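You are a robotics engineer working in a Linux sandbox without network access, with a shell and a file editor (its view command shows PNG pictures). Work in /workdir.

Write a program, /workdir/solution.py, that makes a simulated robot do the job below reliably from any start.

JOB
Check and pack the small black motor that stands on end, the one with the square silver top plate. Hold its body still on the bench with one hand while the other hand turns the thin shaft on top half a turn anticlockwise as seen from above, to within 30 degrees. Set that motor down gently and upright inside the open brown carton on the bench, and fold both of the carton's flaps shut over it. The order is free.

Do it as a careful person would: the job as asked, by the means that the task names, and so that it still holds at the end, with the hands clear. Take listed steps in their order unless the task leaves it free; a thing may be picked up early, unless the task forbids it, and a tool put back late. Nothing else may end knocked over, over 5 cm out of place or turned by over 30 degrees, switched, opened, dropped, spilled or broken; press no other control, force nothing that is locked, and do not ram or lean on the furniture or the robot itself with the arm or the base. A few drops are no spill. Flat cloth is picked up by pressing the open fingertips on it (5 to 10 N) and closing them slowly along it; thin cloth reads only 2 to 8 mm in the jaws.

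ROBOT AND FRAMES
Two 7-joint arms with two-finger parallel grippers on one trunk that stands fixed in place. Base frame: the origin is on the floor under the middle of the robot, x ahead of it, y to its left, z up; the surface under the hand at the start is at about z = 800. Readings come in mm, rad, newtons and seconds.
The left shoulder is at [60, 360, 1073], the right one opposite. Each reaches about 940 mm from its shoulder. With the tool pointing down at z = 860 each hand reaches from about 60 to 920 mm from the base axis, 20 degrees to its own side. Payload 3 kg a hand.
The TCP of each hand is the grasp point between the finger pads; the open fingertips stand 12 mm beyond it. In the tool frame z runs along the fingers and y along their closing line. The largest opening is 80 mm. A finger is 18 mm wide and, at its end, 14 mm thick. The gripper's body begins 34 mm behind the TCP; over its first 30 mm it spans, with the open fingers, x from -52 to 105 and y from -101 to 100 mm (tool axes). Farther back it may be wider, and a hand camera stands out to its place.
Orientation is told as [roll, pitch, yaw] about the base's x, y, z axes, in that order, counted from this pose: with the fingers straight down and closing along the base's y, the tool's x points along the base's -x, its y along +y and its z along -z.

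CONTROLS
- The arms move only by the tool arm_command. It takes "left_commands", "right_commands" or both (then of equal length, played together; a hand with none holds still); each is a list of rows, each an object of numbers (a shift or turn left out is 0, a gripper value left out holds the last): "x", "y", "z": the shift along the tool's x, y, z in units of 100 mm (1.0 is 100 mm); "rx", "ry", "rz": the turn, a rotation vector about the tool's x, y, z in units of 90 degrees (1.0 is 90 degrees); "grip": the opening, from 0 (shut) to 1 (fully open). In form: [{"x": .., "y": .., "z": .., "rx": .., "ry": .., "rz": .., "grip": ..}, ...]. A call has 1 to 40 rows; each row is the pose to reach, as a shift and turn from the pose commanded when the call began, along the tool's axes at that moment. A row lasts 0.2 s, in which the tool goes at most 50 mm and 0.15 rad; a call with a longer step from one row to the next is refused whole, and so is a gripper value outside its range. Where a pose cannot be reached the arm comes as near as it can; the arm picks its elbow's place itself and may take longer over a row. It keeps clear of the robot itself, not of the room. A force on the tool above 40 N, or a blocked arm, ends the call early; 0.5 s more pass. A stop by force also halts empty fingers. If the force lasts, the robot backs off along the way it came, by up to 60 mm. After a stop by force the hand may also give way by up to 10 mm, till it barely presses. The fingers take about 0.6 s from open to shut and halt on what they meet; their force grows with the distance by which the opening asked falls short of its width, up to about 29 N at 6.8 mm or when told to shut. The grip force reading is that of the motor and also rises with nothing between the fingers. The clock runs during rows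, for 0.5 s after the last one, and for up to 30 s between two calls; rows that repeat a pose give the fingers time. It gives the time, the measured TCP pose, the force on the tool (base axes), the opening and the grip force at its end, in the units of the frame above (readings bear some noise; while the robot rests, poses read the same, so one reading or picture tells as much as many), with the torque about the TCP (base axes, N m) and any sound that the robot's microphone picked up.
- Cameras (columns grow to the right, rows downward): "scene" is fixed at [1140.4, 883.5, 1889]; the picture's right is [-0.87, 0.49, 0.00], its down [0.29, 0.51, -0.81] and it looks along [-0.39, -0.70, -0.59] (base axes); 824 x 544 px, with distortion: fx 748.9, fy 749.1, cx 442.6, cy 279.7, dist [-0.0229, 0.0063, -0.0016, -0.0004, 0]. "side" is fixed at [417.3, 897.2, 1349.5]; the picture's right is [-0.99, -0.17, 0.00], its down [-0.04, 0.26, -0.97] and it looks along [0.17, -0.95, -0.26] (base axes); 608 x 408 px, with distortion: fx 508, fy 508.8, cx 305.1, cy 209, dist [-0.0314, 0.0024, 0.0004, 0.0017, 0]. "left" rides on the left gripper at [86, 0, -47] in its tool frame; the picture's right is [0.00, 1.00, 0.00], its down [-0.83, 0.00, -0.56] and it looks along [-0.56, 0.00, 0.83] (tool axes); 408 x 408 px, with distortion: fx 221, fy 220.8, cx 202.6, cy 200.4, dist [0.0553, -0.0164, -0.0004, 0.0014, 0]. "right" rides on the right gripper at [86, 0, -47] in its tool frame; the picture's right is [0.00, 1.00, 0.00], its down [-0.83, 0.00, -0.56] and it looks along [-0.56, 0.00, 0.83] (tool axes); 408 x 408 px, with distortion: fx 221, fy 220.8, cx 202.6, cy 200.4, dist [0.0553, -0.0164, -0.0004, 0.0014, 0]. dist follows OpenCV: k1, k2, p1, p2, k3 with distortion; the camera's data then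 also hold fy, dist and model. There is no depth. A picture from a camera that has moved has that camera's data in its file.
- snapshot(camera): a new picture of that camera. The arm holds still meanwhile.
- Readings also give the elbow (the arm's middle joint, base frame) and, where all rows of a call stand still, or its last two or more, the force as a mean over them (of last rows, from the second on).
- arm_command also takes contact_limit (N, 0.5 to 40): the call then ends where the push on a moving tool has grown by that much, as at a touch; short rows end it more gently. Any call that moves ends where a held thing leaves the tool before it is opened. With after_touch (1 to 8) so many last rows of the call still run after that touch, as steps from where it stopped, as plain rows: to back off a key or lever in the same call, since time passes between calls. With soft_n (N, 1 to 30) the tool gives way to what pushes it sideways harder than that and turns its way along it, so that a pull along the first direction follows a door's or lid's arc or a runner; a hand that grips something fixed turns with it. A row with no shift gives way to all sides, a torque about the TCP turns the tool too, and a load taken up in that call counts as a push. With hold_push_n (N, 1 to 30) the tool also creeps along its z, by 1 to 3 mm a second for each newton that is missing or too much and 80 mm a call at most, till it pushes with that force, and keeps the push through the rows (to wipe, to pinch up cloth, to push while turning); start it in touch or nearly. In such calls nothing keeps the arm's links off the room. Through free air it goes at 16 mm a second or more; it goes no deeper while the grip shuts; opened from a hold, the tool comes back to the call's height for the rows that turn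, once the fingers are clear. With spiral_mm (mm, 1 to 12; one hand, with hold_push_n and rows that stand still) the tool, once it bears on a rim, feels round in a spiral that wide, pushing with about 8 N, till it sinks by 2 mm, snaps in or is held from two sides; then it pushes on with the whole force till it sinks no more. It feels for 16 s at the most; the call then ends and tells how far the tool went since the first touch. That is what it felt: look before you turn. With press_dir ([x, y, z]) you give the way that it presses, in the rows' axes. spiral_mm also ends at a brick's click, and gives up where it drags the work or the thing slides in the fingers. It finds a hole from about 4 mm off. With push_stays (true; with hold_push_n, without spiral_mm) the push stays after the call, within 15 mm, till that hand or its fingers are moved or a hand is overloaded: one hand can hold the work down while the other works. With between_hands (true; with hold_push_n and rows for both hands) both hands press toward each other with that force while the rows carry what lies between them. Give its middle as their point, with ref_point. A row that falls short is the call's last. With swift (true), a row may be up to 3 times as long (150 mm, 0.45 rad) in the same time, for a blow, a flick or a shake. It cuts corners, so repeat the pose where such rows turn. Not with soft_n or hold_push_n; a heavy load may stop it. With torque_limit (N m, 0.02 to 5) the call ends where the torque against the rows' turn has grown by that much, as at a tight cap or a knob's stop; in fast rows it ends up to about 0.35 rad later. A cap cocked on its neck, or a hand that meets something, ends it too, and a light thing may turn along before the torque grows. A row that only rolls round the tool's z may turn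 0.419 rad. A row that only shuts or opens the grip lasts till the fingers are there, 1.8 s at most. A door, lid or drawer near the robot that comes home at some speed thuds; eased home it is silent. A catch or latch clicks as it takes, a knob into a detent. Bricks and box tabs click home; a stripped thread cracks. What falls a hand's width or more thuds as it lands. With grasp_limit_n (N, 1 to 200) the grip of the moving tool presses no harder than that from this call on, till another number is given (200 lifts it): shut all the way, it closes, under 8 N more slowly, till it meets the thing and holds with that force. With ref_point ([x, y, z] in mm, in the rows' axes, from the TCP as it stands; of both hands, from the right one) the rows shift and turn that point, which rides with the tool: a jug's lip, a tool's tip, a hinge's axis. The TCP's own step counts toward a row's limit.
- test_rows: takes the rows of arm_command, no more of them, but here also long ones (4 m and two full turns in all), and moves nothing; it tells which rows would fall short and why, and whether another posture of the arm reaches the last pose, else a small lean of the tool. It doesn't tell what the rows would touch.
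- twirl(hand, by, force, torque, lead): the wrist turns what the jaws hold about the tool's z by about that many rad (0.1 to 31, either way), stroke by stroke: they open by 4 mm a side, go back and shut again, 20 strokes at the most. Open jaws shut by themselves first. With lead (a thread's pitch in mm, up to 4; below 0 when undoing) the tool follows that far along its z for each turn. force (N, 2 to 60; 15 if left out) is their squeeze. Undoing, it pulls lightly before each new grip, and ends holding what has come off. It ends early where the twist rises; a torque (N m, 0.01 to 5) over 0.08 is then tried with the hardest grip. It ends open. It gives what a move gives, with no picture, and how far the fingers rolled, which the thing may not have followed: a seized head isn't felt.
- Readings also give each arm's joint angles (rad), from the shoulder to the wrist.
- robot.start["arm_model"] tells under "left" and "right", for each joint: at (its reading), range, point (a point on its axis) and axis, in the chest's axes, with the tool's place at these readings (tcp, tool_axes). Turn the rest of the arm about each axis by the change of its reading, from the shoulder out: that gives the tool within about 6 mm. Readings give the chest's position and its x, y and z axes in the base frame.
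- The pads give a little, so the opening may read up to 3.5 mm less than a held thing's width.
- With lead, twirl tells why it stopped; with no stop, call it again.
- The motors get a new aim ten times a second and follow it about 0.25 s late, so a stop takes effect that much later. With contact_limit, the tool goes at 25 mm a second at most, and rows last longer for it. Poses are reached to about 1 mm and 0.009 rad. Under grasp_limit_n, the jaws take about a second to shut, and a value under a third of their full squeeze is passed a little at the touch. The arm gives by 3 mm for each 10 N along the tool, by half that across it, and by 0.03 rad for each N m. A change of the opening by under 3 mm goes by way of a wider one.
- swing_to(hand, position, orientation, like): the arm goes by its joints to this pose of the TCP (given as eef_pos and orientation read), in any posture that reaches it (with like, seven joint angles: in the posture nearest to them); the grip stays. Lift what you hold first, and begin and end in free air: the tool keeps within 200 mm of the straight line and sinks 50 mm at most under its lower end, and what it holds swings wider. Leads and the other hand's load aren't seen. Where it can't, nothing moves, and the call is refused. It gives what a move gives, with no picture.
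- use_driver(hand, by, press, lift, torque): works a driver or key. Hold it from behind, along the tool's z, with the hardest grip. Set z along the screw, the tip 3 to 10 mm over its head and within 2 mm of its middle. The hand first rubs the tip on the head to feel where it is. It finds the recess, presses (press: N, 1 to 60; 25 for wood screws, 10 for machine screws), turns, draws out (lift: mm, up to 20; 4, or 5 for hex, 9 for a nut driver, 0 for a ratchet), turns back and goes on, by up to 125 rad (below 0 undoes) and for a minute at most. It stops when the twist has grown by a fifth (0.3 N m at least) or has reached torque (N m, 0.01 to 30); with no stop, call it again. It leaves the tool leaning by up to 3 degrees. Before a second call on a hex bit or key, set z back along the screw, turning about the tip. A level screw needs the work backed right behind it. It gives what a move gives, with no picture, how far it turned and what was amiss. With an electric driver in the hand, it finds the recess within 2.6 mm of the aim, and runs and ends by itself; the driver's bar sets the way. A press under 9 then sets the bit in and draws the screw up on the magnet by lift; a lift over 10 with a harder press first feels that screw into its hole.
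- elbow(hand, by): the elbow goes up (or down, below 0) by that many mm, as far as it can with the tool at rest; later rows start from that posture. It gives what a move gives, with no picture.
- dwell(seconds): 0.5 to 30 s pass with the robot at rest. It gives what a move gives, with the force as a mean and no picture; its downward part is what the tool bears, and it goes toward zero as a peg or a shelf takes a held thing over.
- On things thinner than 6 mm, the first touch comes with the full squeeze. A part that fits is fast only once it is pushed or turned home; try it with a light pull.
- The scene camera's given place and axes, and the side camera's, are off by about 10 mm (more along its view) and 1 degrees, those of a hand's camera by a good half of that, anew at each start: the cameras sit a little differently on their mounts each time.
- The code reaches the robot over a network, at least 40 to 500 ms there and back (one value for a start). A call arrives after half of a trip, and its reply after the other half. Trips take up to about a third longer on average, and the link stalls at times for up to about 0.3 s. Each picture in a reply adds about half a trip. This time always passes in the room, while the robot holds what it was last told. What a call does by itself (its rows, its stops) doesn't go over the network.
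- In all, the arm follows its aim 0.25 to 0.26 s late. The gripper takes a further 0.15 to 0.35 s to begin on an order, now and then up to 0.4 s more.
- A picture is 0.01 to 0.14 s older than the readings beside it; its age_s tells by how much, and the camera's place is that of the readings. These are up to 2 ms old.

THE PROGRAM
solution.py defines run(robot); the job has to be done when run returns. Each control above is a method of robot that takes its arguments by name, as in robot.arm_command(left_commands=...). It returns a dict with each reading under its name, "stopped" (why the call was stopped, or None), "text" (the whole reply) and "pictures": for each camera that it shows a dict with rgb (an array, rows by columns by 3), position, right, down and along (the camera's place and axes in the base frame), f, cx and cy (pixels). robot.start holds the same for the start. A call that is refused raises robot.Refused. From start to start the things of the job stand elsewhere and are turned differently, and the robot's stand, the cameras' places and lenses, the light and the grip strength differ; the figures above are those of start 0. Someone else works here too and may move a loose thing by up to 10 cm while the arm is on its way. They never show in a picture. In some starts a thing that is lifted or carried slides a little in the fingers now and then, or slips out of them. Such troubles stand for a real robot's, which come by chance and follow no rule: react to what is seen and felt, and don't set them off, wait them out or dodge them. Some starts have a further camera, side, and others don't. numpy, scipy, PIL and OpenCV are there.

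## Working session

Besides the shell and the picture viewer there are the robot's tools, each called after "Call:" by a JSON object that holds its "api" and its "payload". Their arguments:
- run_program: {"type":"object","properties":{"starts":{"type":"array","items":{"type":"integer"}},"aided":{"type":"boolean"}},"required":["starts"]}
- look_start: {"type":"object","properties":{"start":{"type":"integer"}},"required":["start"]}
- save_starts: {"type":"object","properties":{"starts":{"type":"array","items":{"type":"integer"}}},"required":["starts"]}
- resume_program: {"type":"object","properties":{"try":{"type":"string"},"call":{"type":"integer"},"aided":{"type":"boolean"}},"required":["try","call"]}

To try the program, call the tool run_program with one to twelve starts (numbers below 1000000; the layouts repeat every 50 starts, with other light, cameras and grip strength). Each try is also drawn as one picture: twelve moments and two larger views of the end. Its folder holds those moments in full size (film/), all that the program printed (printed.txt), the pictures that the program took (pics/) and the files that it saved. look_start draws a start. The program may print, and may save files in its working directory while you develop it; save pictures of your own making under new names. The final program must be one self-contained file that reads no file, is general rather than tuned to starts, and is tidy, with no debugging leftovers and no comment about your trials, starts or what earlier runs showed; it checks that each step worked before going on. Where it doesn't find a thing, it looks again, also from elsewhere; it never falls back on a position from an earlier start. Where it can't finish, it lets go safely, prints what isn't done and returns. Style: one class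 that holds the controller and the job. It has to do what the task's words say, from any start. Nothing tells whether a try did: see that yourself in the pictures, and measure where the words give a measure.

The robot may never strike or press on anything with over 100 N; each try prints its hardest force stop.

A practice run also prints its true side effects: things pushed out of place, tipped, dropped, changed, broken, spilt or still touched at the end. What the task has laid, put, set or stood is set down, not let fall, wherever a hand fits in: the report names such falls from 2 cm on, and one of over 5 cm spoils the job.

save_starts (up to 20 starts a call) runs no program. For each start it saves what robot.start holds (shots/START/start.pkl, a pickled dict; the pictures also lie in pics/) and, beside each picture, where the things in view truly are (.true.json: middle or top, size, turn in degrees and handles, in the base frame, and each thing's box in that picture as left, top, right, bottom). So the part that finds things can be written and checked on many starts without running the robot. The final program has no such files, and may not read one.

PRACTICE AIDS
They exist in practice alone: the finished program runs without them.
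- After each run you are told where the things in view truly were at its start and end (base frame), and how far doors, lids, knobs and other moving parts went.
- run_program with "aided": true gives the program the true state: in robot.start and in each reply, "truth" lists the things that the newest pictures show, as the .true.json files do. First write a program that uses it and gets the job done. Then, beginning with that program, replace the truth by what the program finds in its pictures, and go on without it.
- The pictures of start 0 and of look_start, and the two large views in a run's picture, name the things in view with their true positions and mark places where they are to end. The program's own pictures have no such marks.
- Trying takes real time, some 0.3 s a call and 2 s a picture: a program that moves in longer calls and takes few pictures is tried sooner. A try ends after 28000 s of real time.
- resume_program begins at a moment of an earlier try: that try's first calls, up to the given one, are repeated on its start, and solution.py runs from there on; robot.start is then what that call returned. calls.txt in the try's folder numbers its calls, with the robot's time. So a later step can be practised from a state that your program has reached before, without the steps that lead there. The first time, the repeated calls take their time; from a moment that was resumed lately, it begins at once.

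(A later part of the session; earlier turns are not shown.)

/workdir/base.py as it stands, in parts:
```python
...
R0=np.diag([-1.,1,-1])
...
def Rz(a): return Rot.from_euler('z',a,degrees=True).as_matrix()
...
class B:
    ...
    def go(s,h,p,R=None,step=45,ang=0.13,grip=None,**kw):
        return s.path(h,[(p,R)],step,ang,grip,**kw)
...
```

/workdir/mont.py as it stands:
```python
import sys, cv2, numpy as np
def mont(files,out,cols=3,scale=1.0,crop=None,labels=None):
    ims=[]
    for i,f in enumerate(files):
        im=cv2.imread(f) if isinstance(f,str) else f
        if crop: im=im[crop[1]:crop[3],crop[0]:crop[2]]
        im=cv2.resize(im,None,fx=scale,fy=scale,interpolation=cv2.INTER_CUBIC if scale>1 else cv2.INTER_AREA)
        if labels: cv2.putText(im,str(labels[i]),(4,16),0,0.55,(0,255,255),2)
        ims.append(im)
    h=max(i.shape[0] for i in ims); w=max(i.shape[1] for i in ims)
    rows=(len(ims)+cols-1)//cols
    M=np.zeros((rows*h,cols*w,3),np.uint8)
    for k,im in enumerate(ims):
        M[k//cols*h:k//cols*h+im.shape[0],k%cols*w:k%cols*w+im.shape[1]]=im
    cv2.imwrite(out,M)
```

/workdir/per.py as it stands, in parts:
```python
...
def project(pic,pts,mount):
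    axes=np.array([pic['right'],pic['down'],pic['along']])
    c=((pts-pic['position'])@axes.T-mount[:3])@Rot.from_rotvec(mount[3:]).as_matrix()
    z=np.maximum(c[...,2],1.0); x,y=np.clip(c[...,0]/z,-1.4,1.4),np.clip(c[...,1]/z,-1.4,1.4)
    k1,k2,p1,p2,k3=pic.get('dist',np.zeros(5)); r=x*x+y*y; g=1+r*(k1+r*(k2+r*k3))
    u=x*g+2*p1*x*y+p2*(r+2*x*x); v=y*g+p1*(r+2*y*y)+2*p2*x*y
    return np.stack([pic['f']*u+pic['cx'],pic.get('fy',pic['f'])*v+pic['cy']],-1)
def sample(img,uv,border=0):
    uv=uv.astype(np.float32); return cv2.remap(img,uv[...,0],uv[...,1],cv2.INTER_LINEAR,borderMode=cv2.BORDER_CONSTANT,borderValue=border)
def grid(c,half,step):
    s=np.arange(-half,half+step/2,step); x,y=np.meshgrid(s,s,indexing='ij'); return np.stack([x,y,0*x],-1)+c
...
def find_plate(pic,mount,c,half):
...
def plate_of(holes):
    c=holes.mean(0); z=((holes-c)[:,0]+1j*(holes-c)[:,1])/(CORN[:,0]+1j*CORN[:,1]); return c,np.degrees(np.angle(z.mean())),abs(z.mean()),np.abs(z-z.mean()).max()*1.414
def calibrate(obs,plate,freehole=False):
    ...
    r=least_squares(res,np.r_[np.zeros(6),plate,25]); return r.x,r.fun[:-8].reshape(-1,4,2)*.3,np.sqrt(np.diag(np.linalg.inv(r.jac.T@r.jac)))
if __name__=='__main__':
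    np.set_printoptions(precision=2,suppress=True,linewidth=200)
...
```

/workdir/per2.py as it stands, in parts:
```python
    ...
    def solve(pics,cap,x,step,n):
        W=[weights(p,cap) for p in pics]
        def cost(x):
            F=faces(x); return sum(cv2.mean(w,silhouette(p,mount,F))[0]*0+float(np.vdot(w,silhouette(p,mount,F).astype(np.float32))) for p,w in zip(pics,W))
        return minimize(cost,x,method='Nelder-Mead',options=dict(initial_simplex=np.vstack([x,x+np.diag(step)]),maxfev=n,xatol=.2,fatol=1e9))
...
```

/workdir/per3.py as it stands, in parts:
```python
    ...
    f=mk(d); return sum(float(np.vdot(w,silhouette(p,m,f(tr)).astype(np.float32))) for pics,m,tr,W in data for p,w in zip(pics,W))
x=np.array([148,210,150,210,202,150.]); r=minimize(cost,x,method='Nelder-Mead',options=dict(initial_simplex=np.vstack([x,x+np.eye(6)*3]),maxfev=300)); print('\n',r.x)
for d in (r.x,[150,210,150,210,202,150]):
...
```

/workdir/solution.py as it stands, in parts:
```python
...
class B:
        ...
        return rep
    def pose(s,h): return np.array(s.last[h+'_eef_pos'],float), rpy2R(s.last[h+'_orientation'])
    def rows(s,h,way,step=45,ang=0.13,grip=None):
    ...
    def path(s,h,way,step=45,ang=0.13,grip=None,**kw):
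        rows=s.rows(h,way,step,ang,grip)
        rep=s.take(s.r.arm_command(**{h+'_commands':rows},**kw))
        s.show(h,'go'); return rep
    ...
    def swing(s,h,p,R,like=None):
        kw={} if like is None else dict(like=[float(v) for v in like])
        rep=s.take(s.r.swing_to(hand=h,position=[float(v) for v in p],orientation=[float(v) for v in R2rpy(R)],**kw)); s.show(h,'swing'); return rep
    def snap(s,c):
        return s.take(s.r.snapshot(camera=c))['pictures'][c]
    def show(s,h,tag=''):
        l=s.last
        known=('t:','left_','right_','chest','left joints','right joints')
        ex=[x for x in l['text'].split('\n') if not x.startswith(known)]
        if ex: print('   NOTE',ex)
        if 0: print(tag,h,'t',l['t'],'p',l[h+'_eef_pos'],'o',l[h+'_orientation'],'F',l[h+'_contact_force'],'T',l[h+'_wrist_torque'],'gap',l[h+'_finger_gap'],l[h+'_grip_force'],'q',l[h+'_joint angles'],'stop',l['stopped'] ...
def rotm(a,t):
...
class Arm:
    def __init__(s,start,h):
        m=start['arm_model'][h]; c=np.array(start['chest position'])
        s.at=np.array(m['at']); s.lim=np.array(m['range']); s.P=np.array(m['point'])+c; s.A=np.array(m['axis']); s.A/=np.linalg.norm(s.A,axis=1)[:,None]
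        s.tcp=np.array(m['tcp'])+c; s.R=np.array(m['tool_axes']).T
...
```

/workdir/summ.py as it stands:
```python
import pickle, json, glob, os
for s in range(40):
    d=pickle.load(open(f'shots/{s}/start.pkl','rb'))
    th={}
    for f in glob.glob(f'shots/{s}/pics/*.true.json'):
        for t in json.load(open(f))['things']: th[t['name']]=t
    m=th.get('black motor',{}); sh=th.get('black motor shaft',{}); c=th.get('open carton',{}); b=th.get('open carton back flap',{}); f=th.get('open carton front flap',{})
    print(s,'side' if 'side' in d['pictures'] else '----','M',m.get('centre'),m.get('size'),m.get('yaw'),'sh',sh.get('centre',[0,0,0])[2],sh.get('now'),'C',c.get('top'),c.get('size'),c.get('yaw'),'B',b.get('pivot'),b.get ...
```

View /workdir/start0/pics/000_scene.png

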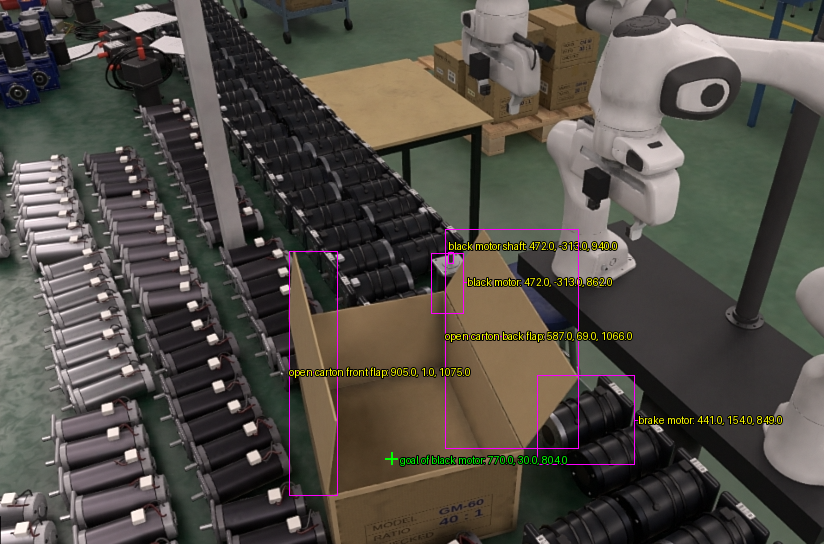

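```bash
cd /workdir; python3 summ.py | cut -c1-170; python3 - <<'E'
import pickle
d=pickle.load(open('shots/0/start.pkl','rb'))
print(d['arm_model'])
E
ls runs
```

```text
0 side M [472.0, -313.0, 862.0] [66.0, 66.0, 125.0] -4.0 sh 940.0 0.0 C [770.0, 30.0, 804.0] [404.0, 284.0] 78.0 B [623.0, 61.0, 1002.0] 120.1 F [917.0, -1.0, 1002.0] 80.
1 side M [445.0, -240.0, 862.0] [66.0, 66.0, 125.0] -140.0 sh 940.0 -0.0 C [770.0, -20.0, 804.0] [404.0, 284.0] 78.0 B [623.0, 11.0, 1002.0] 120.1 F [917.0, -51.0, 1002.0
2 side M [383.0, -304.0, 862.0] [66.0, 66.0, 125.0] 166.0 sh 940.0 0.0 C [770.0, 30.0, 804.0] [404.0, 284.0] 78.0 B [623.0, 61.0, 1002.0] 120.1 F [917.0, -1.0, 1002.0] 80
3 side M [351.0, -246.0, 862.0] [66.0, 66.0, 125.0] 64.0 sh 940.0 0.0 C [670.0, 130.0, 804.0] [404.0, 284.0] 78.0 B [523.0, 161.0, 1002.0] 120.1 F [817.0, 99.0, 1002.0] 8
4 side M [487.0, -221.0, 862.0] [66.0, 66.0, 125.0] 134.0 sh 940.0 0.0 C [820.0, 80.0, 804.0] [404.0, 284.0] 78.0 B [673.0, 111.0, 1002.0] 120.1 F [967.0, 49.0, 1002.0] 8
5 side M [434.0, -291.0, 862.0] [66.0, 66.0, 125.0] 7.0 sh 940.0 0.0 C [770.0, 30.0, 804.0] [404.0, 284.0] 78.0 B [623.0, 61.0, 1002.0] 120.1 F [917.0, -1.0, 1002.0] 80.0
6 side M [409.0, -285.0, 862.0] [66.0, 66.0, 125.0] 105.0 sh 940.0 0.0 C [770.0, 30.0, 804.0] [404.0, 284.0] 78.0 B [623.0, 61.0, 1002.0] 120.1 F [917.0, -1.0, 1002.0] 80
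7 side M [465.0, -311.0, 862.0] [66.0, 66.0, 125.0] -18.0 sh 940.0 0.0 C [820.0, 80.0, 804.0] [404.0, 284.0] 78.0 B [673.0, 111.0, 1002.0] 120.1 F [967.0, 49.0, 1002.0] 8
8 side M [456.0, -220.0, 862.0] [66.0, 66.0, 125.0] -93.0 sh 940.0 0.0 C [770.0, 30.0, 804.0] [404.0, 284.0] 78.0 B [623.0, 61.0, 1002.0] 120.1 F [917.0, -1.0, 1002.0] 80
9 side M [388.0, -213.0, 862.0] [66.0, 66.0, 125.0] -94.0 sh 940.0 0.0 C [770.0, 80.0, 804.0] [404.0, 284.0] 78.0 B [623.0, 111.0, 1002.0] 120.1 F [917.0, 49.0, 1002.0] 8
10 side M [413.0, -249.0, 862.0] [66.0, 66.0, 125.0] 79.0 sh 940.0 -0.0 C [770.0, 30.0, 804.0] [404.0, 284.0] 78.0 B [623.0, 61.0, 1002.0] 120.1 F [917.0, -1.0, 1002.0] 8
11 side M [405.0, -297.0, 862.0] [66.0, 66.0, 125.0] -50.0 sh 940.0 0.0 C [770.0, 80.0, 804.0] [404.0, 284.0] 78.0 B [623.0, 111.0, 1002.0] 120.1 F [917.0, 49.0, 1002.0] 
12 side M [355.0, -250.0, 862.0] [66.0, 66.0, 125.0] -12.0 sh 940.0 0.0 C None [420.0, 300.0, 200.0] 78.0 B [523.0, 161.0, 1002.0] 120.1 F [817.0, 99.0, 1002.0] 80.0 [('b
13 side M [414.0, -346.0, 862.0] [66.0, 66.0, 125.0] 5.0 sh 940.0 0.0 C [770.0, -20.0, 804.0] [404.0, 284.0] 78.0 B [623.0, 11.0, 1002.0] 120.1 F [917.0, -51.0, 1002.0] 8
14 side M [443.0, -298.0, 862.0] [66.0, 66.0, 125.0] -133.0 sh 940.0 0.0 C [770.0, 30.0, 804.0] [404.0, 284.0] 78.0 B [623.0, 61.0, 1002.0] 120.1 F [917.0, -1.0, 1002.0] 
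15 side M [466.0, -237.0, 862.0] [66.0, 66.0, 125.0] -179.0 sh 940.0 0.0 C [720.0, -20.0, 804.0] [404.0, 284.0] 78.0 B [573.0, 11.0, 1002.0] 120.1 F [867.0, -51.0, 1002.0
16 side M [439.0, -370.0, 862.0] [66.0, 66.0, 125.0] 90.0 sh 940.0 0.0 C [770.0, 30.0, 804.0] [404.0, 284.0] 78.0 B [623.0, 61.0, 1002.0] 120.1 F [917.0, -1.0, 1002.0] 80
17 side M [466.0, -171.0, 862.0] [66.0, 66.0, 125.0] 115.0 sh 940.0 0.0 C [770.0, 30.0, 804.0] [404.0, 284.0] 78.0 B [623.0, 61.0, 1002.0] 120.1 F [917.0, -1.0, 1002.0] 8
18 side M [415.0, -239.0, 862.0] [66.0, 66.0, 125.0] -53.0 sh 940.0 0.0 C [720.0, 30.0, 804.0] [404.0, 284.0] 78.0 B [573.0, 61.0, 1002.0] 120.1 F [867.0, -1.0, 1002.0] 8
19 side M [505.0, -159.0, 862.0] [66.0, 66.0, 125.0] -114.0 sh 940.0 0.0 C [770.0, 30.0, 804.0] [404.0, 284.0] 78.0 B [623.0, 61.0, 1002.0] 120.1 F [917.0, -1.0, 1002.0] 
20 side M [385.0, -286.0, 862.0] [66.0, 66.0, 125.0] 76.0 sh 940.0 0.0 C [720.0, -20.0, 804.0] [404.0, 284.0] 78.0 B [573.0, 11.0, 1002.0] 120.1 F [867.0, -51.0, 1002.0] 
21 side M [446.0, -172.0, 862.0] [66.0, 66.0, 125.0] -25.0 sh 940.0 0.0 C [770.0, 80.0, 804.0] [404.0, 284.0] 78.0 B [623.0, 111.0, 1002.0] 120.1 F [917.0, 49.0, 1002.0] 
22 side M [365.0, -196.0, 862.0] [66.0, 66.0, 125.0] -62.0 sh 940.0 0.0 C [670.0, 130.0, 804.0] [404.0, 284.0] 78.0 B [523.0, 161.0, 1002.0] 120.1 F [817.0, 99.0, 1002.0]
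23 side M [488.0, -154.0, 862.0] [66.0, 66.0, 125.0] -100.0 sh 940.0 0.0 C [820.0, 80.0, 804.0] [404.0, 284.0] 78.0 B [673.0, 111.0, 1002.0] 120.1 F [967.0, 49.0, 1002.0]
24 side M [376.0, -144.0, 862.0] [66.0, 66.0, 125.0] -1.0 sh 940.0 0.0 C [720.0, 80.0, 804.0] [404.0, 284.0] 78.0 B [573.0, 111.0, 1002.0] 120.1 F [867.0, 49.0, 1002.0] 8
25 side M [472.0, -151.0, 862.0] [66.0, 66.0, 125.0] 16.0 sh 940.0 0.0 C [770.0, 30.0, 804.0] [404.0, 284.0] 78.0 B [623.0, 61.0, 1002.0] 120.1 F [917.0, -1.0, 1002.0] 80
26 side M [336.0, -171.0, 862.0] [66.0, 66.0, 125.0] -81.0 sh 940.0 0.0 C [670.0, 130.0, 804.0] [404.0, 284.0] 78.0 B [523.0, 161.0, 1002.0] 120.1 F [817.0, 99.0, 1002.0]
27 side M [417.0, -294.0, 862.0] [66.0, 66.0, 125.0] 65.0 sh 940.0 0.0 C [770.0, -20.0, 804.0] [404.0, 284.0] 78.0 B [623.0, 11.0, 1002.0] 120.1 F [917.0, -51.0, 1002.0] 
28 side M [403.0, -278.0, 862.0] [66.0, 66.0, 125.0] 93.0 sh 940.0 0.0 C [770.0, 80.0, 804.0] [404.0, 284.0] 78.0 B [623.0, 111.0, 1002.0] 120.1 F [917.0, 49.0, 1002.0] 8
29 side M [359.0, -282.0, 862.0] [66.0, 66.0, 125.0] 84.0 sh 940.0 0.0 C [720.0, 80.0, 804.0] [404.0, 284.0] 78.0 B [573.0, 111.0, 1002.0] 120.1 F [867.0, 49.0, 1002.0] 8
30 side M [391.0, -317.0, 862.0] [66.0, 66.0, 125.0] 93.0 sh 940.0 0.0 C [770.0, 80.0, 804.0] [404.0, 284.0] 78.0 B [623.0, 111.0, 1002.0] 120.1 F [917.0, 49.0, 1002.0] 8
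31 side M [439.0, -287.0, 862.0] [66.0, 66.0, 125.0] -31.0 sh 940.0 0.0 C [770.0, 80.0, 804.0] [404.0, 284.0] 78.0 B [623.0, 111.0, 1002.0] 120.1 F [917.0, 49.0, 1002.0] 
32 side M [471.0, -249.0, 862.0] [66.0, 66.0, 125.0] -152.0 sh 940.0 0.0 C [820.0, -20.0, 804.0] [404.0, 284.0] 78.0 B [673.0, 11.0, 1002.0] 120.1 F [967.0, -51.0, 1002.0
33 side M [447.0, -397.0, 862.0] [66.0, 66.0, 125.0] 35.0 sh 940.0 0.0 C [820.0, -20.0, 804.0] [404.0, 284.0] 78.0 B [673.0, 11.0, 1002.0] 120.1 F [967.0, -51.0, 1002.0] 
34 side M [418.0, -269.0, 862.0] [66.0, 66.0, 125.0] -26.0 sh 940.0 0.0 C [720.0, -20.0, 804.0] [404.0, 284.0] 78.0 B [573.0, 11.0, 1002.0] 120.1 F [867.0, -51.0, 1002.0]
35 side M [389.0, -356.0, 862.0] [66.0, 66.0, 125.0] 65.0 sh 940.0 0.0 C [770.0, -20.0, 804.0] [404.0, 284.0] 78.0 B [623.0, 11.0, 1002.0] 120.1 F [917.0, -51.0, 1002.0] 
36 side M [445.0, -293.0, 862.0] [66.0, 66.0, 125.0] -81.0 sh 940.0 0.0 C [770.0, 30.0, 804.0] [404.0, 284.0] 78.0 B [623.0, 61.0, 1002.0] 120.1 F [917.0, -1.0, 1002.0] 8
37 side M [425.0, -150.0, 862.0] [66.0, 66.0, 125.0] -79.0 sh 940.0 0.0 C [770.0, 80.0, 804.0] [404.0, 284.0] 78.0 B [623.0, 111.0, 1002.0] 120.1 F [917.0, 49.0, 1002.0] 
38 side M [374.0, -130.0, 862.0] [66.0, 66.0, 125.0] 63.0 sh 940.0 0.0 C [670.0, 130.0, 804.0] [404.0, 284.0] 78.0 B [523.0, 161.0, 1002.0] 120.1 F [817.0, 99.0, 1002.0] 
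39 side M [335.0, -179.0, 862.0] [66.0, 66.0, 125.0] -162.0 sh 940.0 0.0 C [720.0, 30.0, 804.0] [404.0, 284.0] 78.0 B [573.0, 61.0, 1002.0] 120.1 F [867.0, -1.0, 1002.0] 
{'left': {'at': [0.28274, -0.31765, 0.14957, 1.82527, 0.0466, 1.63049, 0.42778], 'range': [[-2.86234, 2.86234], [-1.72788, 1.72788], [-2.86234, 2.86234], [0.10472, 3.03687], [-2.86234, 2.86234], [-0.57596, 3.12414], [-3.64774, 2.07694]], 'point': [[60.0, 360.0, 0.0], [60.0, 360.0, 0.0], [-34.8, 387.5, 300.2], [36.2, 354.1, 325.7], [378.9, 193.6, 430.8], [378.9, 193.6, 430.8], [459.0, 157.1, 323.8]], 'axis': [[0.0, 0.0, -1.0], [0.279, 0.9603, 0.0], [0.2999, -0.0871, -0.95], [0.4118, 0.9101, 0.0465], [-0.9083, 0.4141, -0.0597], [0.4148, 0.9099, 0.0], [0.0, 0.0, 1.0]], 'slides': [False, False, False, False, False, False, False], 'tcp': [459.0, 157.1, 223.8], 'tool_axes': [[-1.0, 0.0, 0.0], [0.0, 1.0, 0.0], [0.0, 0.0, -1.0]]}, 'right': {'at': [0.19967, -0.32969, 0.16301, 1.68128, 0.05411, 1.78565, 0.36565], 'range': [[-2.86234, 2.86234], [-1.72788, 1.72788], [-2.86234, 2.86234], [0.10472, 3.03687], [-2.86234, 2.86234], [-0.57596, 3.12414], [-3.64774, 2.07694]], 'point': [[60.0, -360.0, 0.0], [60.0, -360.0, 0.0], [-40.3, -380.3, 299.0], [32.6, -351.9, 325.3], [364.9, -219.9, 487.7], [364.9, -219.9, 487.7], [447.1, -188.4, 380.7]], 'axis': [[0.0, 0.0, 1.0], [-0.1984, 0.9801, 0.0], [-0.3173, -0.0642, 0.9461], [-0.3463, 0.9366, -0.0526], [0.9124, 0.3493, 0.2132], [-0.3576, 0.9339, 0.0002], [0.0, 0.0002, -1.0]], 'slides': [False, False, False, False, False, False, False], 'tcp': [447.1, -188.4, 280.7], 'tool_axes': [[-1.0, 0.0, 0.0], [0.0, 1.0, 0.0002], [0.0, 0.0002, -1.0]]}}
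003_start0
004_start0
005_start0
006_start0
007_start5
008_start5
009_start19
009_start4
010_start50
010_start66
010_start83
010_start88
010_start89
```

```bash
cd /workdir; cat > t1.py <<'E'
from per2 import *
from mont import mont
ims=[]
for D in sorted(glob.glob('runs/009*')+glob.glob('runs/010*'))[:6]:
    V=pickle.load(open(D+'/views.pkl','rb')); T=V[0]['truth']; obs=[]
    for k in (0,2,3,4):
        h,uv,*_=find_plate(V[k]['pic'],np.zeros(6),[450,-250,925],300); c,yaw,size,err=plate_of(h); obs.append((V[k]['pic'],uv))
    mount=calibrate(obs,np.r_[c,yaw])[0][:6]*[1,1,1,.01,.01,.01]
    C=T['open carton'].get('top') or T['open carton']['centre']
    G=grid(np.array([420,-220,800.]),300,1.5); p=V[0]['pic']
    ims.append(sample(p['rgb'],project(p,G,mount))[...,::-1].copy()); print(D,C[0]-418)
mont(ims,'v/a.png',3,1.0)
E
python3 t1.py
cat base.py > solution.py; cat >> solution.py <<'E'
def run(robot):
    b=B(robot)
    b.go('left',[330,450,1330],R0)
    a=np.array([0.208,0.978,0]); n=np.array([0.978,-0.208,0]); C=np.array([770,30,0.])
    R=Rz(-12)@R0
    p=C-232*a-40*n
    b.go('right',p+[0,0,1250],R,grip=0)
    b.go('right',p+[0,0,985],R)
    b.go('right',p+30*a+[0,0,985],R,step=3,contact_limit=25)
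    b.go('right',p+[0,0,1250],R)
E
```

```text
runs/009_start19 352.0
runs/009_start4 402.0
runs/010_start50 352.0
runs/010_start66 352.0
runs/010_start83 402.0
runs/010_start88 252.0
```

View /workdir/v/a.png

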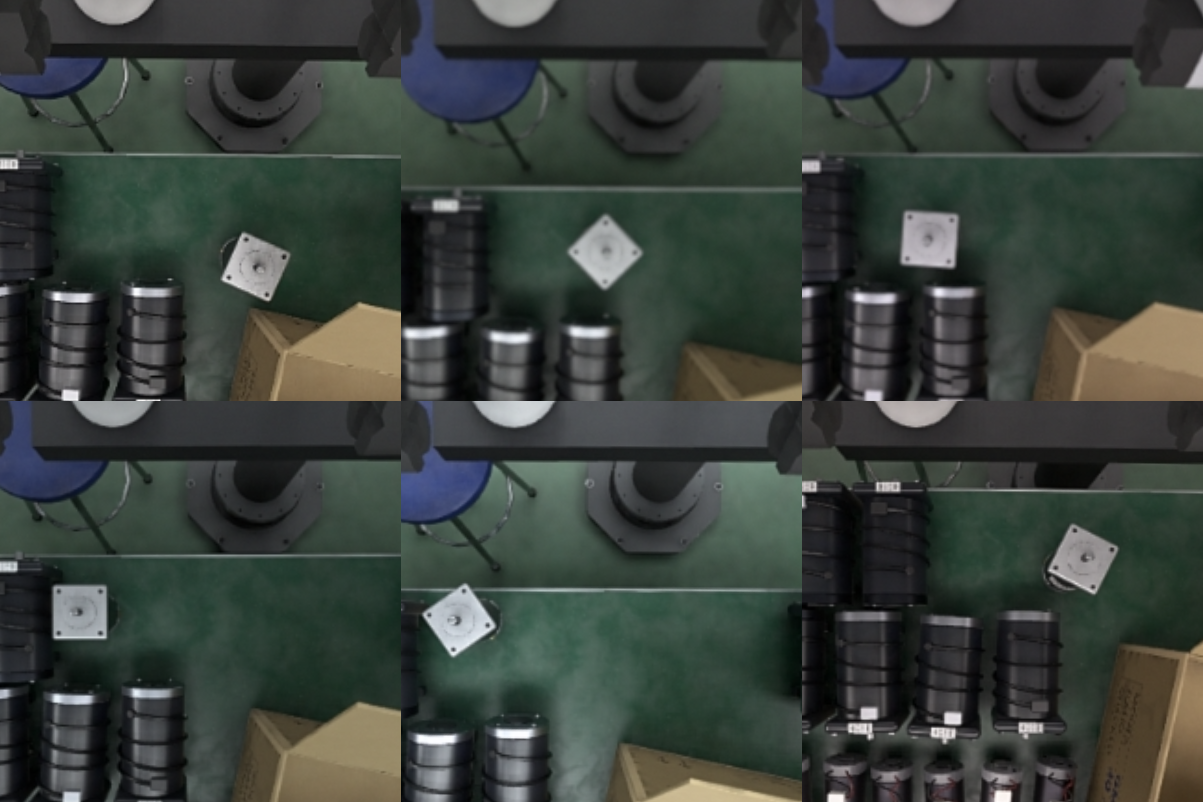

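Call:
{"api": "run_program", "payload": {"starts": [0], "aided": true}}

```text
start 0: the program ran to its end; ended at 10 s after 5 calls; force stops 0; side effects: none; picture: runs/011_start0/film.png
truly, at the start (base frame, mm): black motor middle [472.0, -313.0, 862.0], turned -4.0 degrees; black motor shaft middle [472.0, -313.0, 940.0], turned to 0.0 degrees (shut 0.0, open 360.0); open carton top [770.0, 30.0, 804.0], turned 78.0 degrees; open carton back flap middle [587.0, 69.0, 1066.0], turned to 120.1 degrees (shut 0.0, open 190.0); open carton front flap middle [905.0, 1.0, 1075.0], turned to 80.0 degrees (shut 0.0, open 190.0); brake motor middle [441.0, 154.0, 849.0], turned 180.0 degrees
truly, at the end (base frame, mm): black motor middle [472.0, -313.0, 862.0], turned -4.0 degrees; black motor shaft middle [472.0, -313.0, 940.0], turned to 0.0 degrees (shut 0.0, open 360.0); open carton top [773.0, 48.0, 804.0], turned 79.0 degrees; open carton back flap middle [589.0, 84.0, 1066.0], turned to 120.4 degrees (shut 0.0, open 190.0); open carton front flap middle [908.0, 22.0, 1075.0], turned to 80.0 degrees (shut 0.0, open 190.0); brake motor middle [623.0, -288.0, 849.0], turned -1.0 degrees; slim motor middle [832.0, -251.0, 833.0], turned -6.0 degrees; open carton middle [773.0, 48.0, 900.0], turned 79.0 degrees
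truly, parts that move: black motor shaft turns from 0 (shut) to 360 (open) degrees: 0 at the start, 0 to 0 on the way, 0 at the end; open carton back flap turns from 0 (shut) to 190 (open) degrees: 120.1 at the start, 120.1 to 120.4 on the way, 120.4 at the end; open carton front flap turns from 0 (shut) to 190 (open) degrees: 80 at the start, 80 to 80 on the way, 80 at the end
go left t 2.2 p [329.9, 450.6, 1330.0] o [-0.003, -0.002, -0.002] F [0.6, 0.3, 0.1] T [0.02, -0.01, 0.04] gap 80.1 0.0 q [0.134, -0.785, -0.237, 2.059, -0.169, 1.848, -0.084] stop None
go right t 4.0 p [682.2, -187.5, 1249.4] o [-0.003, -0.002, -0.208] F [0.5, -1.4, -0.2] T [0.0, -0.02, 0.01] gap 0.1 22.5 q [0.166, 0.335, 0.14, 1.162, -0.049, 1.648, 0.503] stop None
go right t 5.9 p [681.5, -187.8, 986.3] o [0.003, 0.0, -0.208] F [0.3, 0.5, -0.5] T [0.02, 0.01, -0.01] gap 0.1 22.8 q [0.157, 0.374, 0.126, 1.789, -0.051, 0.981, 0.51] stop None
go right t 8.5 p [690.4, -165.6, 987.6] o [0.007, -0.004, -0.211] F [-5.3, -11.7, 8.7] T [0.33, 0.0, 0.11] gap 0.1 21.7 q [0.183, 0.415, 0.133, 1.721, -0.058, 1.002, 0.545] stop None
go right t 10.2 p [684.2, -182.1, 1247.1] o [-0.002, 0.003, -0.209] F [0.0, 0.5, 0.6] T [0.01, 0.02, 0.0] gap 0.1 22.3 q [0.183, 0.351, 0.129, 1.143, -0.044, 1.655, 0.511] stop None
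```

```bash
cd /workdir; cat > main.py <<'E'
"""Turn the shaft of the small standing motor, pack the motor and fold the carton shut.

Lengths are in mm and angles in degrees, in the base frame; only joint angles are in rad.
A pose is (x, y, z, yaw, lean): the tool points down, leans about its closing line (hand
camera upward for a positive lean) and is then turned about the vertical.
A motor is (x, y, yaw). A carton is (x, y, yaw, angle of back flap, angle of front flap); its
own x runs from the back hinge to the front hinge and its own y along the hinges.
"""
import cv2
import numpy as np
from scipy.optimize import least_squares, minimize
from scipy.spatial.distance import cdist
from scipy.spatial.transform import Rotation

Y_AXIS, Z_AXIS = np.eye(3)[1:]
TOOL_DOWN = np.diag([-1.0, 1.0, -1.0])
CORNERS = np.array([[1.0, 1, 0], [-1, 1, 0], [-1, -1, 0], [1, -1, 0]])

# Sizes and heights of the things.
BENCH = 800.0
PLATE_TOP, PLATE_HALF, HOLE_OFFSET = BENCH + 125, 33.0, 25.0
HALF_WIDTH, HALF_LENGTH, FLAP, CARD = 150.0, 210.0, 148.0, 4.0
RIM = BENCH + 202
STOCK_TOP = BENCH + 100

# Heights of the TCP.
BODY_GRIP, PLATE_GRIP, SHAFT_GRIP = PLATE_TOP - 68, PLATE_TOP - 3, PLATE_TOP + 22
CARRY, HOVER = RIM + 150, RIM + 220

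# Finger gaps that tell that the right thing is held, and the motor's least weight in N.
BODY_GAP, PLATE_GAP, SHAFT_GAP = (59, 68), (61, 70), (6, 14)
LEAST_WEIGHT = 6.0

# Millimetres a row.
FAST, CAREFUL, SLOW, GENTLE = 40.0, 20.0, 5.0, 2.0
WANTED_CLEARANCE = 35.0
TRIES = 6

PARK = np.array([380, 400, 1330, 170, 80.0])
LOOKOUTS = np.array([[400, -250, 1330, 180, 34], [690, -40, 1370, 180, 34], [430, -300, 1280, 45, -15.0]])
SPARE_LOOKOUTS = np.array([[360, -170, 1260, 20, 0], [400, -430, 1280, 70, 0], [600, -330, 1300, 180, 20],
                           [430, 20, 1330, 180, 34.0]])
# Postures to start a search from: the left wrist is flipped so that its camera is on top.
SIDE_POSTURE = np.array([1.23, 0.76, -0.06, 1.8, -2.3, 0.93, -0.4])
TOP_POSTURE = np.array([0.2, -0.2, 0.0, 1.9, 0.0, 1.3, 0.2])

# The robot's shape as balls: the hand in tool axes, the forearm as (back from wrist, sideways, radius).
HAND_BALLS = np.array(
    [(0, y, 3, 10) for y in (-47, 47)] + [(0, y, -22, 13) for y in (-52, 52)]
    + [(0, y, -56, 23) for y in range(-81, 82, 27)] + [(0, y, -85, 28) for y in range(-76, 77, 38)]
    + [(-38, 0, -53, 22), (88, 0, -52, 21), (55, 0, -75, 12), (0, 0, -130, 48), (0, 65, -118, 27),
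       (0, 0, -190, 50), (0, 0, -240, 52)], float)
FOREARM_BALLS = np.array([(330, 0, 58), (275, 0, 58), (220, 0, 52), (180, 50, 45), (140, 80, 42), (100, 87, 42),
                          (55, 92, 42), (0, 85, 55), (0, 40, 52), (0, 0, 50)], float)
ELBOW_BALLS = np.array([(-55, 58), (55, 58)], float)
LOAD_BALLS = np.array([(0, 46), (-45, 36), (-88, 36)], float)

MAP_MIDDLE, MAP_HALF, MAP_STEP = np.array([500.0, -150, 0]), 520, 4


# ---------------------------------------------------------------- geometry

def about(axis, degrees):
    """Rotation matrices about a unit axis, one for each angle."""
    cross = np.cross(np.eye(3), axis)
    angle = np.radians(degrees)[..., None, None]
    return np.eye(3) + np.sin(angle) * cross + (1 - np.cos(angle)) * (cross @ cross)


def stack(*values):
    """Numbers and arrays side by side along a new last axis."""
    return np.stack(np.broadcast_arrays(*values), -1).astype(float)


def tool_axes(pose):
    return about(Z_AXIS, pose[..., 3]) @ about(Y_AXIS, pose[..., 4]) @ TOOL_DOWN


def raised(pose, by):
    return pose + np.array([0, 0, by, 0, 0])


def grid(middle, half, step):
    """Points of a level square; rows run along x and columns along y."""
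    ticks = np.arange(-half, half + step / 2, step)
    return stack(ticks[:, None], ticks, 0) + middle


def in_steps(route, step, turn):
    """The poses after the first on a route (or on many), at most so many mm and degrees apart."""
    poses = []
    for start, end in zip(route, route[1:]):
        way = end - start
        count = max(np.linalg.norm(way[..., :3], axis=-1).max() / step,
                    np.linalg.norm(way[..., 3:], axis=-1).max() / turn, 1)
        poses.extend(np.linspace(start, end, int(np.ceil(count)) + 1)[1:])
    return poses


def from_carton(carton, across, along):
    """Base x and y of a place given in the carton's axes."""
    place = stack(across, along, 0) @ about(Z_AXIS, carton[2]).T
    return place[..., 0] + carton[0], place[..., 1] + carton[1]


def to_carton(carton, points):
    """Across, along and height of points in the carton's axes."""
    return np.moveaxis((points - [carton[0], carton[1], 0]) @ about(Z_AXIS, carton[2]), -1, 0)


def carton_distance(carton, points):
    """Distance of points from the nearest wall or flap."""
    def sheet(u, half_u, v, half_v, off):
        return np.sqrt(np.maximum(abs(u) - half_u, 0) ** 2 + np.maximum(abs(v) - half_v, 0) ** 2 + off ** 2)

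    across, along, z = to_carton(carton, points)
    middle, half = (RIM + BENCH) / 2, (RIM - BENCH) / 2
    sheets = [sheet(along, HALF_LENGTH, z - middle, half, abs(across) - HALF_WIDTH + CARD),
              sheet(across, HALF_WIDTH, z - middle, half, abs(along) - HALF_LENGTH + CARD)]
    for side, angle in zip((-1, 1), np.radians(carton[3:])):
        inward, up = HALF_WIDTH - side * across, z - RIM
        sheets.append(sheet(along, HALF_LENGTH, inward * np.cos(angle) + up * np.sin(angle) - FLAP / 2, FLAP / 2,
                            up * np.cos(angle) - inward * np.sin(angle)))
    return np.min(sheets, 0) - CARD


# ---------------------------------------------------------------- kinematics, for many postures at once

def forward(arm, joints):
    """TCP, tool axes, and a point on and the direction of each joint's axis."""
    turn, shift = np.broadcast_to(np.eye(3), joints.shape[:-1] + (3, 3)), arm["chest"]
    points, hinges = [], []
    for i, (point, axis) in enumerate(zip(arm["point"], arm["axis"])):
        points.append(turn @ point + shift)
        hinges.append(turn @ axis)
        turn = turn @ about(axis, np.degrees(joints[..., i] - arm["at"][i]))
        shift = points[-1] - turn @ point
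    return turn @ arm["tcp"] + shift, turn @ arm["tool_axes"].T, np.stack(points, -2), np.stack(hinges, -2)


def inverse(arm, pose, joints, rounds):
    """The posture near the given one that comes closest to the pose, and its miss in mm."""
    lever, goal = 300.0, tool_axes(pose)
    for _ in range(rounds):
        tcp, axes, points, hinges = forward(arm, joints)
        error = np.concatenate([(pose[..., :3] - tcp) / lever, np.cross(axes, goal, axis=-2).sum(-1) / 2], -1)
        effect = np.concatenate([np.cross(hinges, tcp[..., None, :] - points) / lever, hinges], -1)
        normal = effect.swapaxes(-1, -2) @ effect + 1e-3 * np.eye(6)
        step = (effect @ np.linalg.solve(normal, error[..., None]))[..., 0]
        joints = np.clip(joints + step / np.maximum(1, abs(step).max(-1, keepdims=True) / 0.4), *arm["range"].T)
    return joints, lever * np.linalg.norm(error, axis=-1)


def arm_balls(arm, joints):
    """Middles and radii of the balls that cover hand, forearm and elbow."""
    tcp, axes, points, hinges = forward(arm, joints)
    elbow, wrist, forearm = points[..., 3:4, :], points[..., 4:5, :], hinges[..., 4:5, :]
    back = forearm * np.sign((forearm * (elbow - wrist)).sum(-1, keepdims=True))
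    middles = [tcp[..., None, :] + HAND_BALLS[:, :3] @ axes.swapaxes(-1, -2),
               wrist + FOREARM_BALLS[:, :1] * back + FOREARM_BALLS[:, 1:2] * hinges[..., 5:6, :],
               elbow + ELBOW_BALLS[:, :1] * hinges[..., 3:4, :]]
    return np.concatenate(middles, -2), np.r_[HAND_BALLS[:, 3], FOREARM_BALLS[:, 2], ELBOW_BALLS[:, 1]]


def top_posture(yaw, swivel=0.0):
    """A rough posture of the right arm with the tool down at this yaw and the elbow swung aside."""
    return TOP_POSTURE + stack(-swivel, 0, swivel, 0, 0, 0, -np.radians(yaw))


# ---------------------------------------------------------------- vision

def project(picture, mount, points):
    """Pixels of points. The mount is the camera's shift (mm) and turn (degrees) from its given place."""
    axes = np.array([picture["right"], picture["down"], picture["along"]])
    seen = ((points - picture["position"]) @ axes.T - mount[:3]) @ Rotation.from_rotvec(np.radians(mount[3:])).as_matrix()
    x, y = np.moveaxis(np.clip(seen[..., :2] / np.maximum(seen[..., 2:], 1), -1.4, 1.4), -1, 0)
    k1, k2, p1, p2, k3 = picture.get("dist", np.zeros(5))
    r2 = x * x + y * y
    gain = 1 + r2 * (k1 + r2 * (k2 + r2 * k3))
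    return stack(picture["f"] * (x * gain + 2 * p1 * x * y + p2 * (r2 + 2 * x * x)) + picture["cx"],
                 picture.get("fy", picture["f"]) * (y * gain + p1 * (r2 + 2 * y * y) + 2 * p2 * x * y) + picture["cy"])


def sample(image, pixels):
    return cv2.remap(image.astype(np.float32), pixels.astype(np.float32), None, cv2.INTER_LINEAR)


def past_fingers(picture):
    """The part of a hand camera's picture that the open gripper leaves free."""
    rows, columns = np.indices(picture["rgb"].shape[:2])
    x, y = (columns - picture["cx"]) / picture["f"], (rows - picture["cy"]) / picture["f"]
    return ~((y > 0.24) & (abs(x) > 0.26) | (y > 0.75))


def colours(picture):
    return cv2.split(cv2.GaussianBlur(picture["rgb"].astype(np.float32), (0, 0), 0.9))


def cardboard(picture):
    red, green, blue = colours(picture)
    mask = (red > green) & (green - blue > 0.1 * green + 2) & (red - blue > 0.24 * red + 3)
    mask = cv2.morphologyEx(mask.astype(np.uint8), cv2.MORPH_OPEN, np.ones((3, 3), np.uint8))
    return cv2.morphologyEx(mask, cv2.MORPH_CLOSE, np.ones((5, 5), np.uint8))


def bare_bench(picture):
    red, green, blue = colours(picture)
    return (green - red > 0.12 * green + 2) & (green - blue > 0.05 * green + 1) & past_fingers(picture)


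def plate_holes(motor, height=PLATE_TOP):
    return HOLE_OFFSET * CORNERS @ about(Z_AXIS, motor[2]).T + [motor[0], motor[1], height]


def find_plate(picture, mount, middle, half, height=PLATE_TOP):
    """The motor whose square plate with four holes shows near a place, with the holes' pixels; or None."""
    silver, step, rim = picture["rgb"].min(2), 2.0, 22
    points = grid([middle[0], middle[1], height], half + rim * step, step)
    plan = sample(silver, project(picture, mount, points))
    yaws, scores = np.arange(0, 90, 5), []
    for yaw in yaws:
        x, y, _ = np.moveaxis(abs(grid(0, rim * step, step) @ about(Z_AXIS, yaw)), -1, 0)
        inside = np.minimum(PLATE_HALF - np.maximum(x, y), np.hypot(x - HOLE_OFFSET, y - HOLE_OFFSET) - 3)
        pattern = cv2.GaussianBlur(np.clip(inside / step + 0.5, 0, 1).astype(np.float32), (0, 0), 0.7)
        scores.append(cv2.matchTemplate(plan, pattern, cv2.TM_CCOEFF_NORMED))
    turn, row, column = np.unravel_index(np.argmax(scores), np.shape(scores))
    if scores[turn][row, column] < 0.7:
        return None
    holes = plate_holes([*points[row + rim, column + rim, :2], yaws[turn]], height)
    disc = cv2.getStructuringElement(cv2.MORPH_ELLIPSE, (19, 19))
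    for hole in holes:
        for radius in (6.5, 5, 5):
            points = grid(hole, 10, 0.5)
            patch = sample(silver, project(picture, mount, points))
            dark = cv2.morphologyEx(patch, cv2.MORPH_BLACKHAT, disc) * (np.linalg.norm(points - hole, axis=-1) < radius)
            if dark.max() <= 0.12 * patch.max():
                return None
            hole[:] = np.average(points.reshape(-1, 3), 0, np.maximum(dark - 0.4 * dark.max(), 0).ravel())
    middle = holes.mean(0)
    spokes = ((holes - middle) @ [1, 1j, 0]) / (CORNERS @ [1, 1j, 0])
    if abs(spokes - spokes.mean()).max() > 0.7 or abs(abs(spokes.mean()) - HOLE_OFFSET) > 2:
        return None
    return np.r_[middle[:2], np.angle(spokes.mean(), deg=True)], project(picture, mount, holes)


def calibrate(sightings, motor):
    """The camera's mount and the motor that fit (picture, holes' pixels) pairs, and the worst miss in pixels."""
    def misses(guess):
        found = []
        for picture, pixels in sightings:
            expected = project(picture, guess[:6], plate_holes(guess[6:]))
            found.append(min((expected - np.roll(pixels, k, 0) for k in range(4)), key=np.linalg.norm))
        return np.ravel(found)

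    slack = np.array([5, 5, 10, 0.6, 0.6, 0.6])
    best = least_squares(lambda guess: np.r_[misses(guess) / 0.3, guess[:6] / slack], np.r_[np.zeros(6), motor]).x
    return best[:6], best[6:], abs(misses(best)).max()


def carton_outline(picture, mount, carton):
    """The mask that such a carton would fill in the picture."""
    box = CORNERS * [HALF_WIDTH, HALF_LENGTH, 0] + [0, 0, RIM]
    faces = [box] + [[a, b, (*b[:2], BENCH), (*a[:2], BENCH)] for a, b in zip(box, np.roll(box, 1, 0))]
    for side, angle, (a, b) in zip((-1, 1), np.radians(carton[3:]), (box[[1, 2]], box[[0, 3]])):
        flap = FLAP * np.array([-side * np.cos(angle), 0, np.sin(angle)])
        faces.append([a, b, b + flap, a + flap])
    faces = np.array(faces) @ about(Z_AXIS, carton[2]).T + [carton[0], carton[1], 0]
    edges = np.linspace(faces, np.roll(faces, -1, 1), 4, endpoint=False, axis=2).reshape(len(faces), -1, 3)
    mask = np.zeros(picture["rgb"].shape[:2], np.uint8)
    for polygon in np.round(project(picture, mount, edges) * 16).astype(np.int32):
        cv2.fillPoly(mask, [polygon], 1, shift=4)
    return mask


def outside_by(mask):
    """Each pixel's distance from the mask's border, negative inside."""
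    return cv2.distanceTransform(1 - mask, cv2.DIST_L2, 3) - cv2.distanceTransform(mask, cv2.DIST_L2, 3)


def carton_match(picture, mount, carton, free):
    """How much of a band along the expected outline has cardboard inside and none outside."""
    outline = carton_outline(picture, mount, carton)
    distance = abs(outside_by(outline))
    band = (distance > 3) & (distance < 12) & free
    return ((outline == cardboard(picture)) & band).sum() / max(band.sum(), 1)


def fit_carton(pictures, mount, flaps):
    """The carton whose outline fits the cardboard in the pictures; flaps are the angles to begin with."""
    masks = [cardboard(picture) for picture in pictures]
    fields = [(outside_by(mask) - 0.5) * past_fingers(picture) for picture, mask in zip(pictures, masks)]

    def refine(carton, cap, steps, rounds):
        capped = [np.clip(field, -cap, cap) for field in fields]
        return minimize(lambda guess: sum(float(np.vdot(field, carton_outline(picture, mount, guess)))
                                          for picture, field in zip(pictures, capped)),
                        carton, method="Nelder-Mead",
                        options=dict(initial_simplex=np.vstack([carton, carton + np.diag(steps)]), maxfev=rounds))

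    points = grid([750, 0, RIM], 500, 10)
    votes = sum(sample(mask, project(picture, mount, points)) for picture, mask in zip(pictures, masks))
    middle = points[votes >= min(1.5, votes.max())].mean(0)
    best = min((refine(np.r_[middle[:2], yaw, flaps], 8, [40, 40, 15, 20, 20], 150) for yaw in (-40, 0, 40)),
               key=lambda result: result.fun)
    best = refine(best.x, 6, [15, 15, 4, 10, 10], 250)
    return refine(best.x, 3, [4, 4, 1, 3, 3], 200).x


def bench_edge(picture, mount, motor):
    """The bench's light front edge, as x at the motor's y and slope along y; None if it does not show."""
    xs, ys = np.arange(200, motor[0], 2.0), np.arange(-200, 201, 4.0)
    best = (3.0, None)
    for slope in np.linspace(-0.2, 0.2, 41):
        points = stack(xs[:, None] + slope * ys, motor[1] + ys, BENCH)
        plan = sample(picture["rgb"].mean(2), project(picture, mount, points))
        ridge = np.median(plan[3:-3] - np.maximum(plan[:-6], plan[6:]), axis=1)
        if ridge.max() > best[0]:
            best = ridge.max(), (xs[3 + ridge.argmax()], slope)
    return best[1]


def stock_map(pictures, mount, motor, carton):
    """Distances, over the bench, from whatever is neither seen to be free nor the motor or the carton."""
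    points = grid(MAP_MIDDLE + [0, 0, (BENCH + STOCK_TOP) / 2], MAP_HALF, MAP_STEP)
    free = np.any([sample(bare_bench(picture), project(picture, mount, points)) > 0.5 for picture in pictures], 0)
    across, along, _ = to_carton(carton, points)
    free |= (abs(across) < HALF_WIDTH + 20) & (abs(along) < HALF_LENGTH + 20)
    free |= np.linalg.norm(points[..., :2] - motor[:2], axis=-1) < 50
    return free


# ---------------------------------------------------------------- the controller and the job

class MotorPacker:
    """The left hand holds the motor's body; the right one looks, turns the shaft, packs and folds.

    A step that meets something unexpected raises RuntimeError. The hands then let go and
    back out, and the step begins again with a new look.
    """

    def __init__(self, robot):
        self.robot = robot
        self.reading = robot.start
        self.arms = {}
        for hand in ("left", "right"):
            arm = {key: np.array(value, float) for key, value in robot.start["arm_model"][hand].items()}
            arm["axis"] /= np.linalg.norm(arm["axis"], axis=1, keepdims=True)
            self.arms[hand] = dict(arm, chest=np.array(robot.start["chest position"]))
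        self.random = np.random.default_rng(0)
        self.mount = np.zeros(6)
        self.motor = self.carton = self.edge = self.stock = None
        self.way_out = {"left": [], "right": []}
        self.way_back = {"left": [], "right": []}
        self.turned = 0.0

    # ------------------------------------------------------------ moving

    def tool(self, hand):
        axes = Rotation.from_euler("xyz", self.reading[hand + "_orientation"]).as_matrix() @ TOOL_DOWN
        return np.array(self.reading[hand + "_eef_pos"], float), axes

    def pose(self, hand):
        """The measured pose, with the yaw in the range that the wrist covers."""
        place, axes = self.tool(hand)
        yaw = (np.degrees(np.arctan2(-axes[0, 1], axes[1, 1])) + 130) % 360 - 130
        return np.r_[place, yaw, np.degrees(np.arctan2(axes[2, 0], -axes[2, 2]))]

    def joints(self, hand):
        return np.array(self.reading[hand + "_joint angles"])

    def command(self, hand, rows, **options):
        self.reading = self.robot.arm_command(**{hand + "_commands": rows}, **options)
        return self.reading["stopped"]

    def lead(self, hand, poses, step, **options):
        """Move in straight lines through the poses; returns why the move was stopped, if it was."""
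        way = np.array(in_steps([self.pose(hand), *poses], step, 7))
        for part in np.array_split(way, -(-len(way) // 24)):
            place, axes = self.tool(hand)
            shifts = (part[:, :3] - place) @ axes / 100
            turns = Rotation.from_matrix(axes.T @ tool_axes(part)).as_rotvec() / (np.pi / 2)
            rows = [dict(zip(("x", "y", "z", "rx", "ry", "rz"), row)) for row in np.c_[shifts, turns].tolist()]
            if self.command(hand, rows + rows[-1:], **options):
                return self.reading["stopped"]
            if abs(self.pose(hand) - part[-1]).max() > 10:
                raise RuntimeError(f"the {hand} hand falls short of its pose")
        return None

    def move(self, hand, *poses, step=FAST, **options):
        """A move on which nothing should be touched or lost."""
        stopped = self.lead(hand, poses, step, **options)
        if stopped:
            raise RuntimeError(f"the {hand} hand was stopped: {stopped}")

    def swing(self, hand, pose, posture):
        """Go by the joints to a pose in free air, in the posture nearest to the given one."""
        posture, _ = inverse(self.arms[hand], pose, posture, 40)
        orientation = Rotation.from_matrix(tool_axes(pose) @ TOOL_DOWN).as_euler("xyz")
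        self.reading = self.robot.swing_to(hand=hand, position=pose[:3].tolist(), orientation=orientation.tolist(),
                                           like=posture.tolist())
        if self.reading["stopped"]:
            raise RuntimeError(f"the {hand} hand was stopped: {self.reading['stopped']}")

    def grip(self, hand, opening):
        self.command(hand, [{"grip": opening}] * 2)

    def holds(self, hand, gaps):
        return gaps[0] <= self.reading[hand + "_finger_gap"] <= gaps[1]

    def grasp(self, hand, gaps, name):
        self.grip(hand, 0.0)
        if not self.holds(hand, gaps):
            raise RuntimeError(f"the {name} is not between the fingers")

    def weight(self, hand):
        """The downward force that the hand bears."""
        self.reading = self.robot.dwell(seconds=0.5)
        return -self.reading[hand + "_mean force"][2]

    def lift(self, hand, by):
        """Lift the grasped motor a little, and keep the place to put it back."""
        self.way_back[hand] = [raised(self.pose(hand), by)]
        self.move(hand, self.way_back[hand][0], step=GENTLE)
        if self.weight(hand) < LEAST_WEIGHT:
            raise RuntimeError("the motor does not hang in the fingers")

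    def carry(self, hand, *poses, **options):
        for pose in poses:
            self.move(hand, pose, **options)
            self.way_back[hand].append(pose)

    def set_down(self, hand, depth):
        """Lower the motor, by depth at the most, until what is under it bears its weight; then let go."""
        if not self.lead(hand, [raised(self.pose(hand), -depth)], GENTLE, contact_limit=5):
            raise RuntimeError("nothing is under the motor")
        for _ in range(8):
            load = self.weight(hand)
            if load < 2:
                break
            self.move(hand, raised(self.pose(hand), -max(1, 0.25 * load)), step=GENTLE)
        self.way_back[hand] = []
        self.grip(hand, 1.0)

    def withdraw(self, hand):
        """Put back what the hand carries, let go and back out into free air."""
        if self.way_back[hand] and self.holds(hand, (50, 78)):
            self.move(hand, *self.way_back[hand][::-1], step=CAREFUL)
            self.set_down(hand, 50)
        self.way_back[hand] = []
        if self.way_out[hand]:
            self.grip(hand, min(1.0, self.reading[hand + "_finger_gap"] / 80 + 0.3))
            self.move(hand, self.way_out[hand][0], step=CAREFUL)
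            if self.way_out[hand][1:]:
                self.move(hand, *self.way_out[hand][1:])
            self.way_out[hand] = []

    def clear_hands(self):
        self.withdraw("right")
        self.withdraw("left")
        if abs(self.pose("left") - PARK).max() > 10:
            self.move("left", np.r_[PARK[:3], self.pose("left")[3:]])
            self.swing("left", PARK, SIDE_POSTURE)

    # ------------------------------------------------------------ looking

    def picture(self, pose=None):
        """A picture from the right hand at rest, after going to the pose if one is given."""
        if pose is not None:
            self.move("right", pose)
        self.reading = self.robot.dwell(seconds=0.5)
        return self.robot.snapshot(camera="right")["pictures"]["right"]

    def look_round(self):
        self.grip("right", 1.0)
        self.swing("right", LOOKOUTS[0], top_posture(LOOKOUTS[0, 3]))
        return [self.picture()] + [self.picture(pose) for pose in LOOKOUTS[1:]]

    def measure_carton(self, pictures):
        flaps = (100, 100) if self.carton is None else self.carton[3:]
        carton = fit_carton(pictures, self.mount, flaps)
        if np.median([carton_match(picture, self.mount, carton, past_fingers(picture)) for picture in pictures]) < 0.8:
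            raise RuntimeError("the carton does not show clearly")
        self.carton = carton

    def survey(self):
        """Find the motor, calibrate the camera on its plate, and measure the carton and the free bench."""
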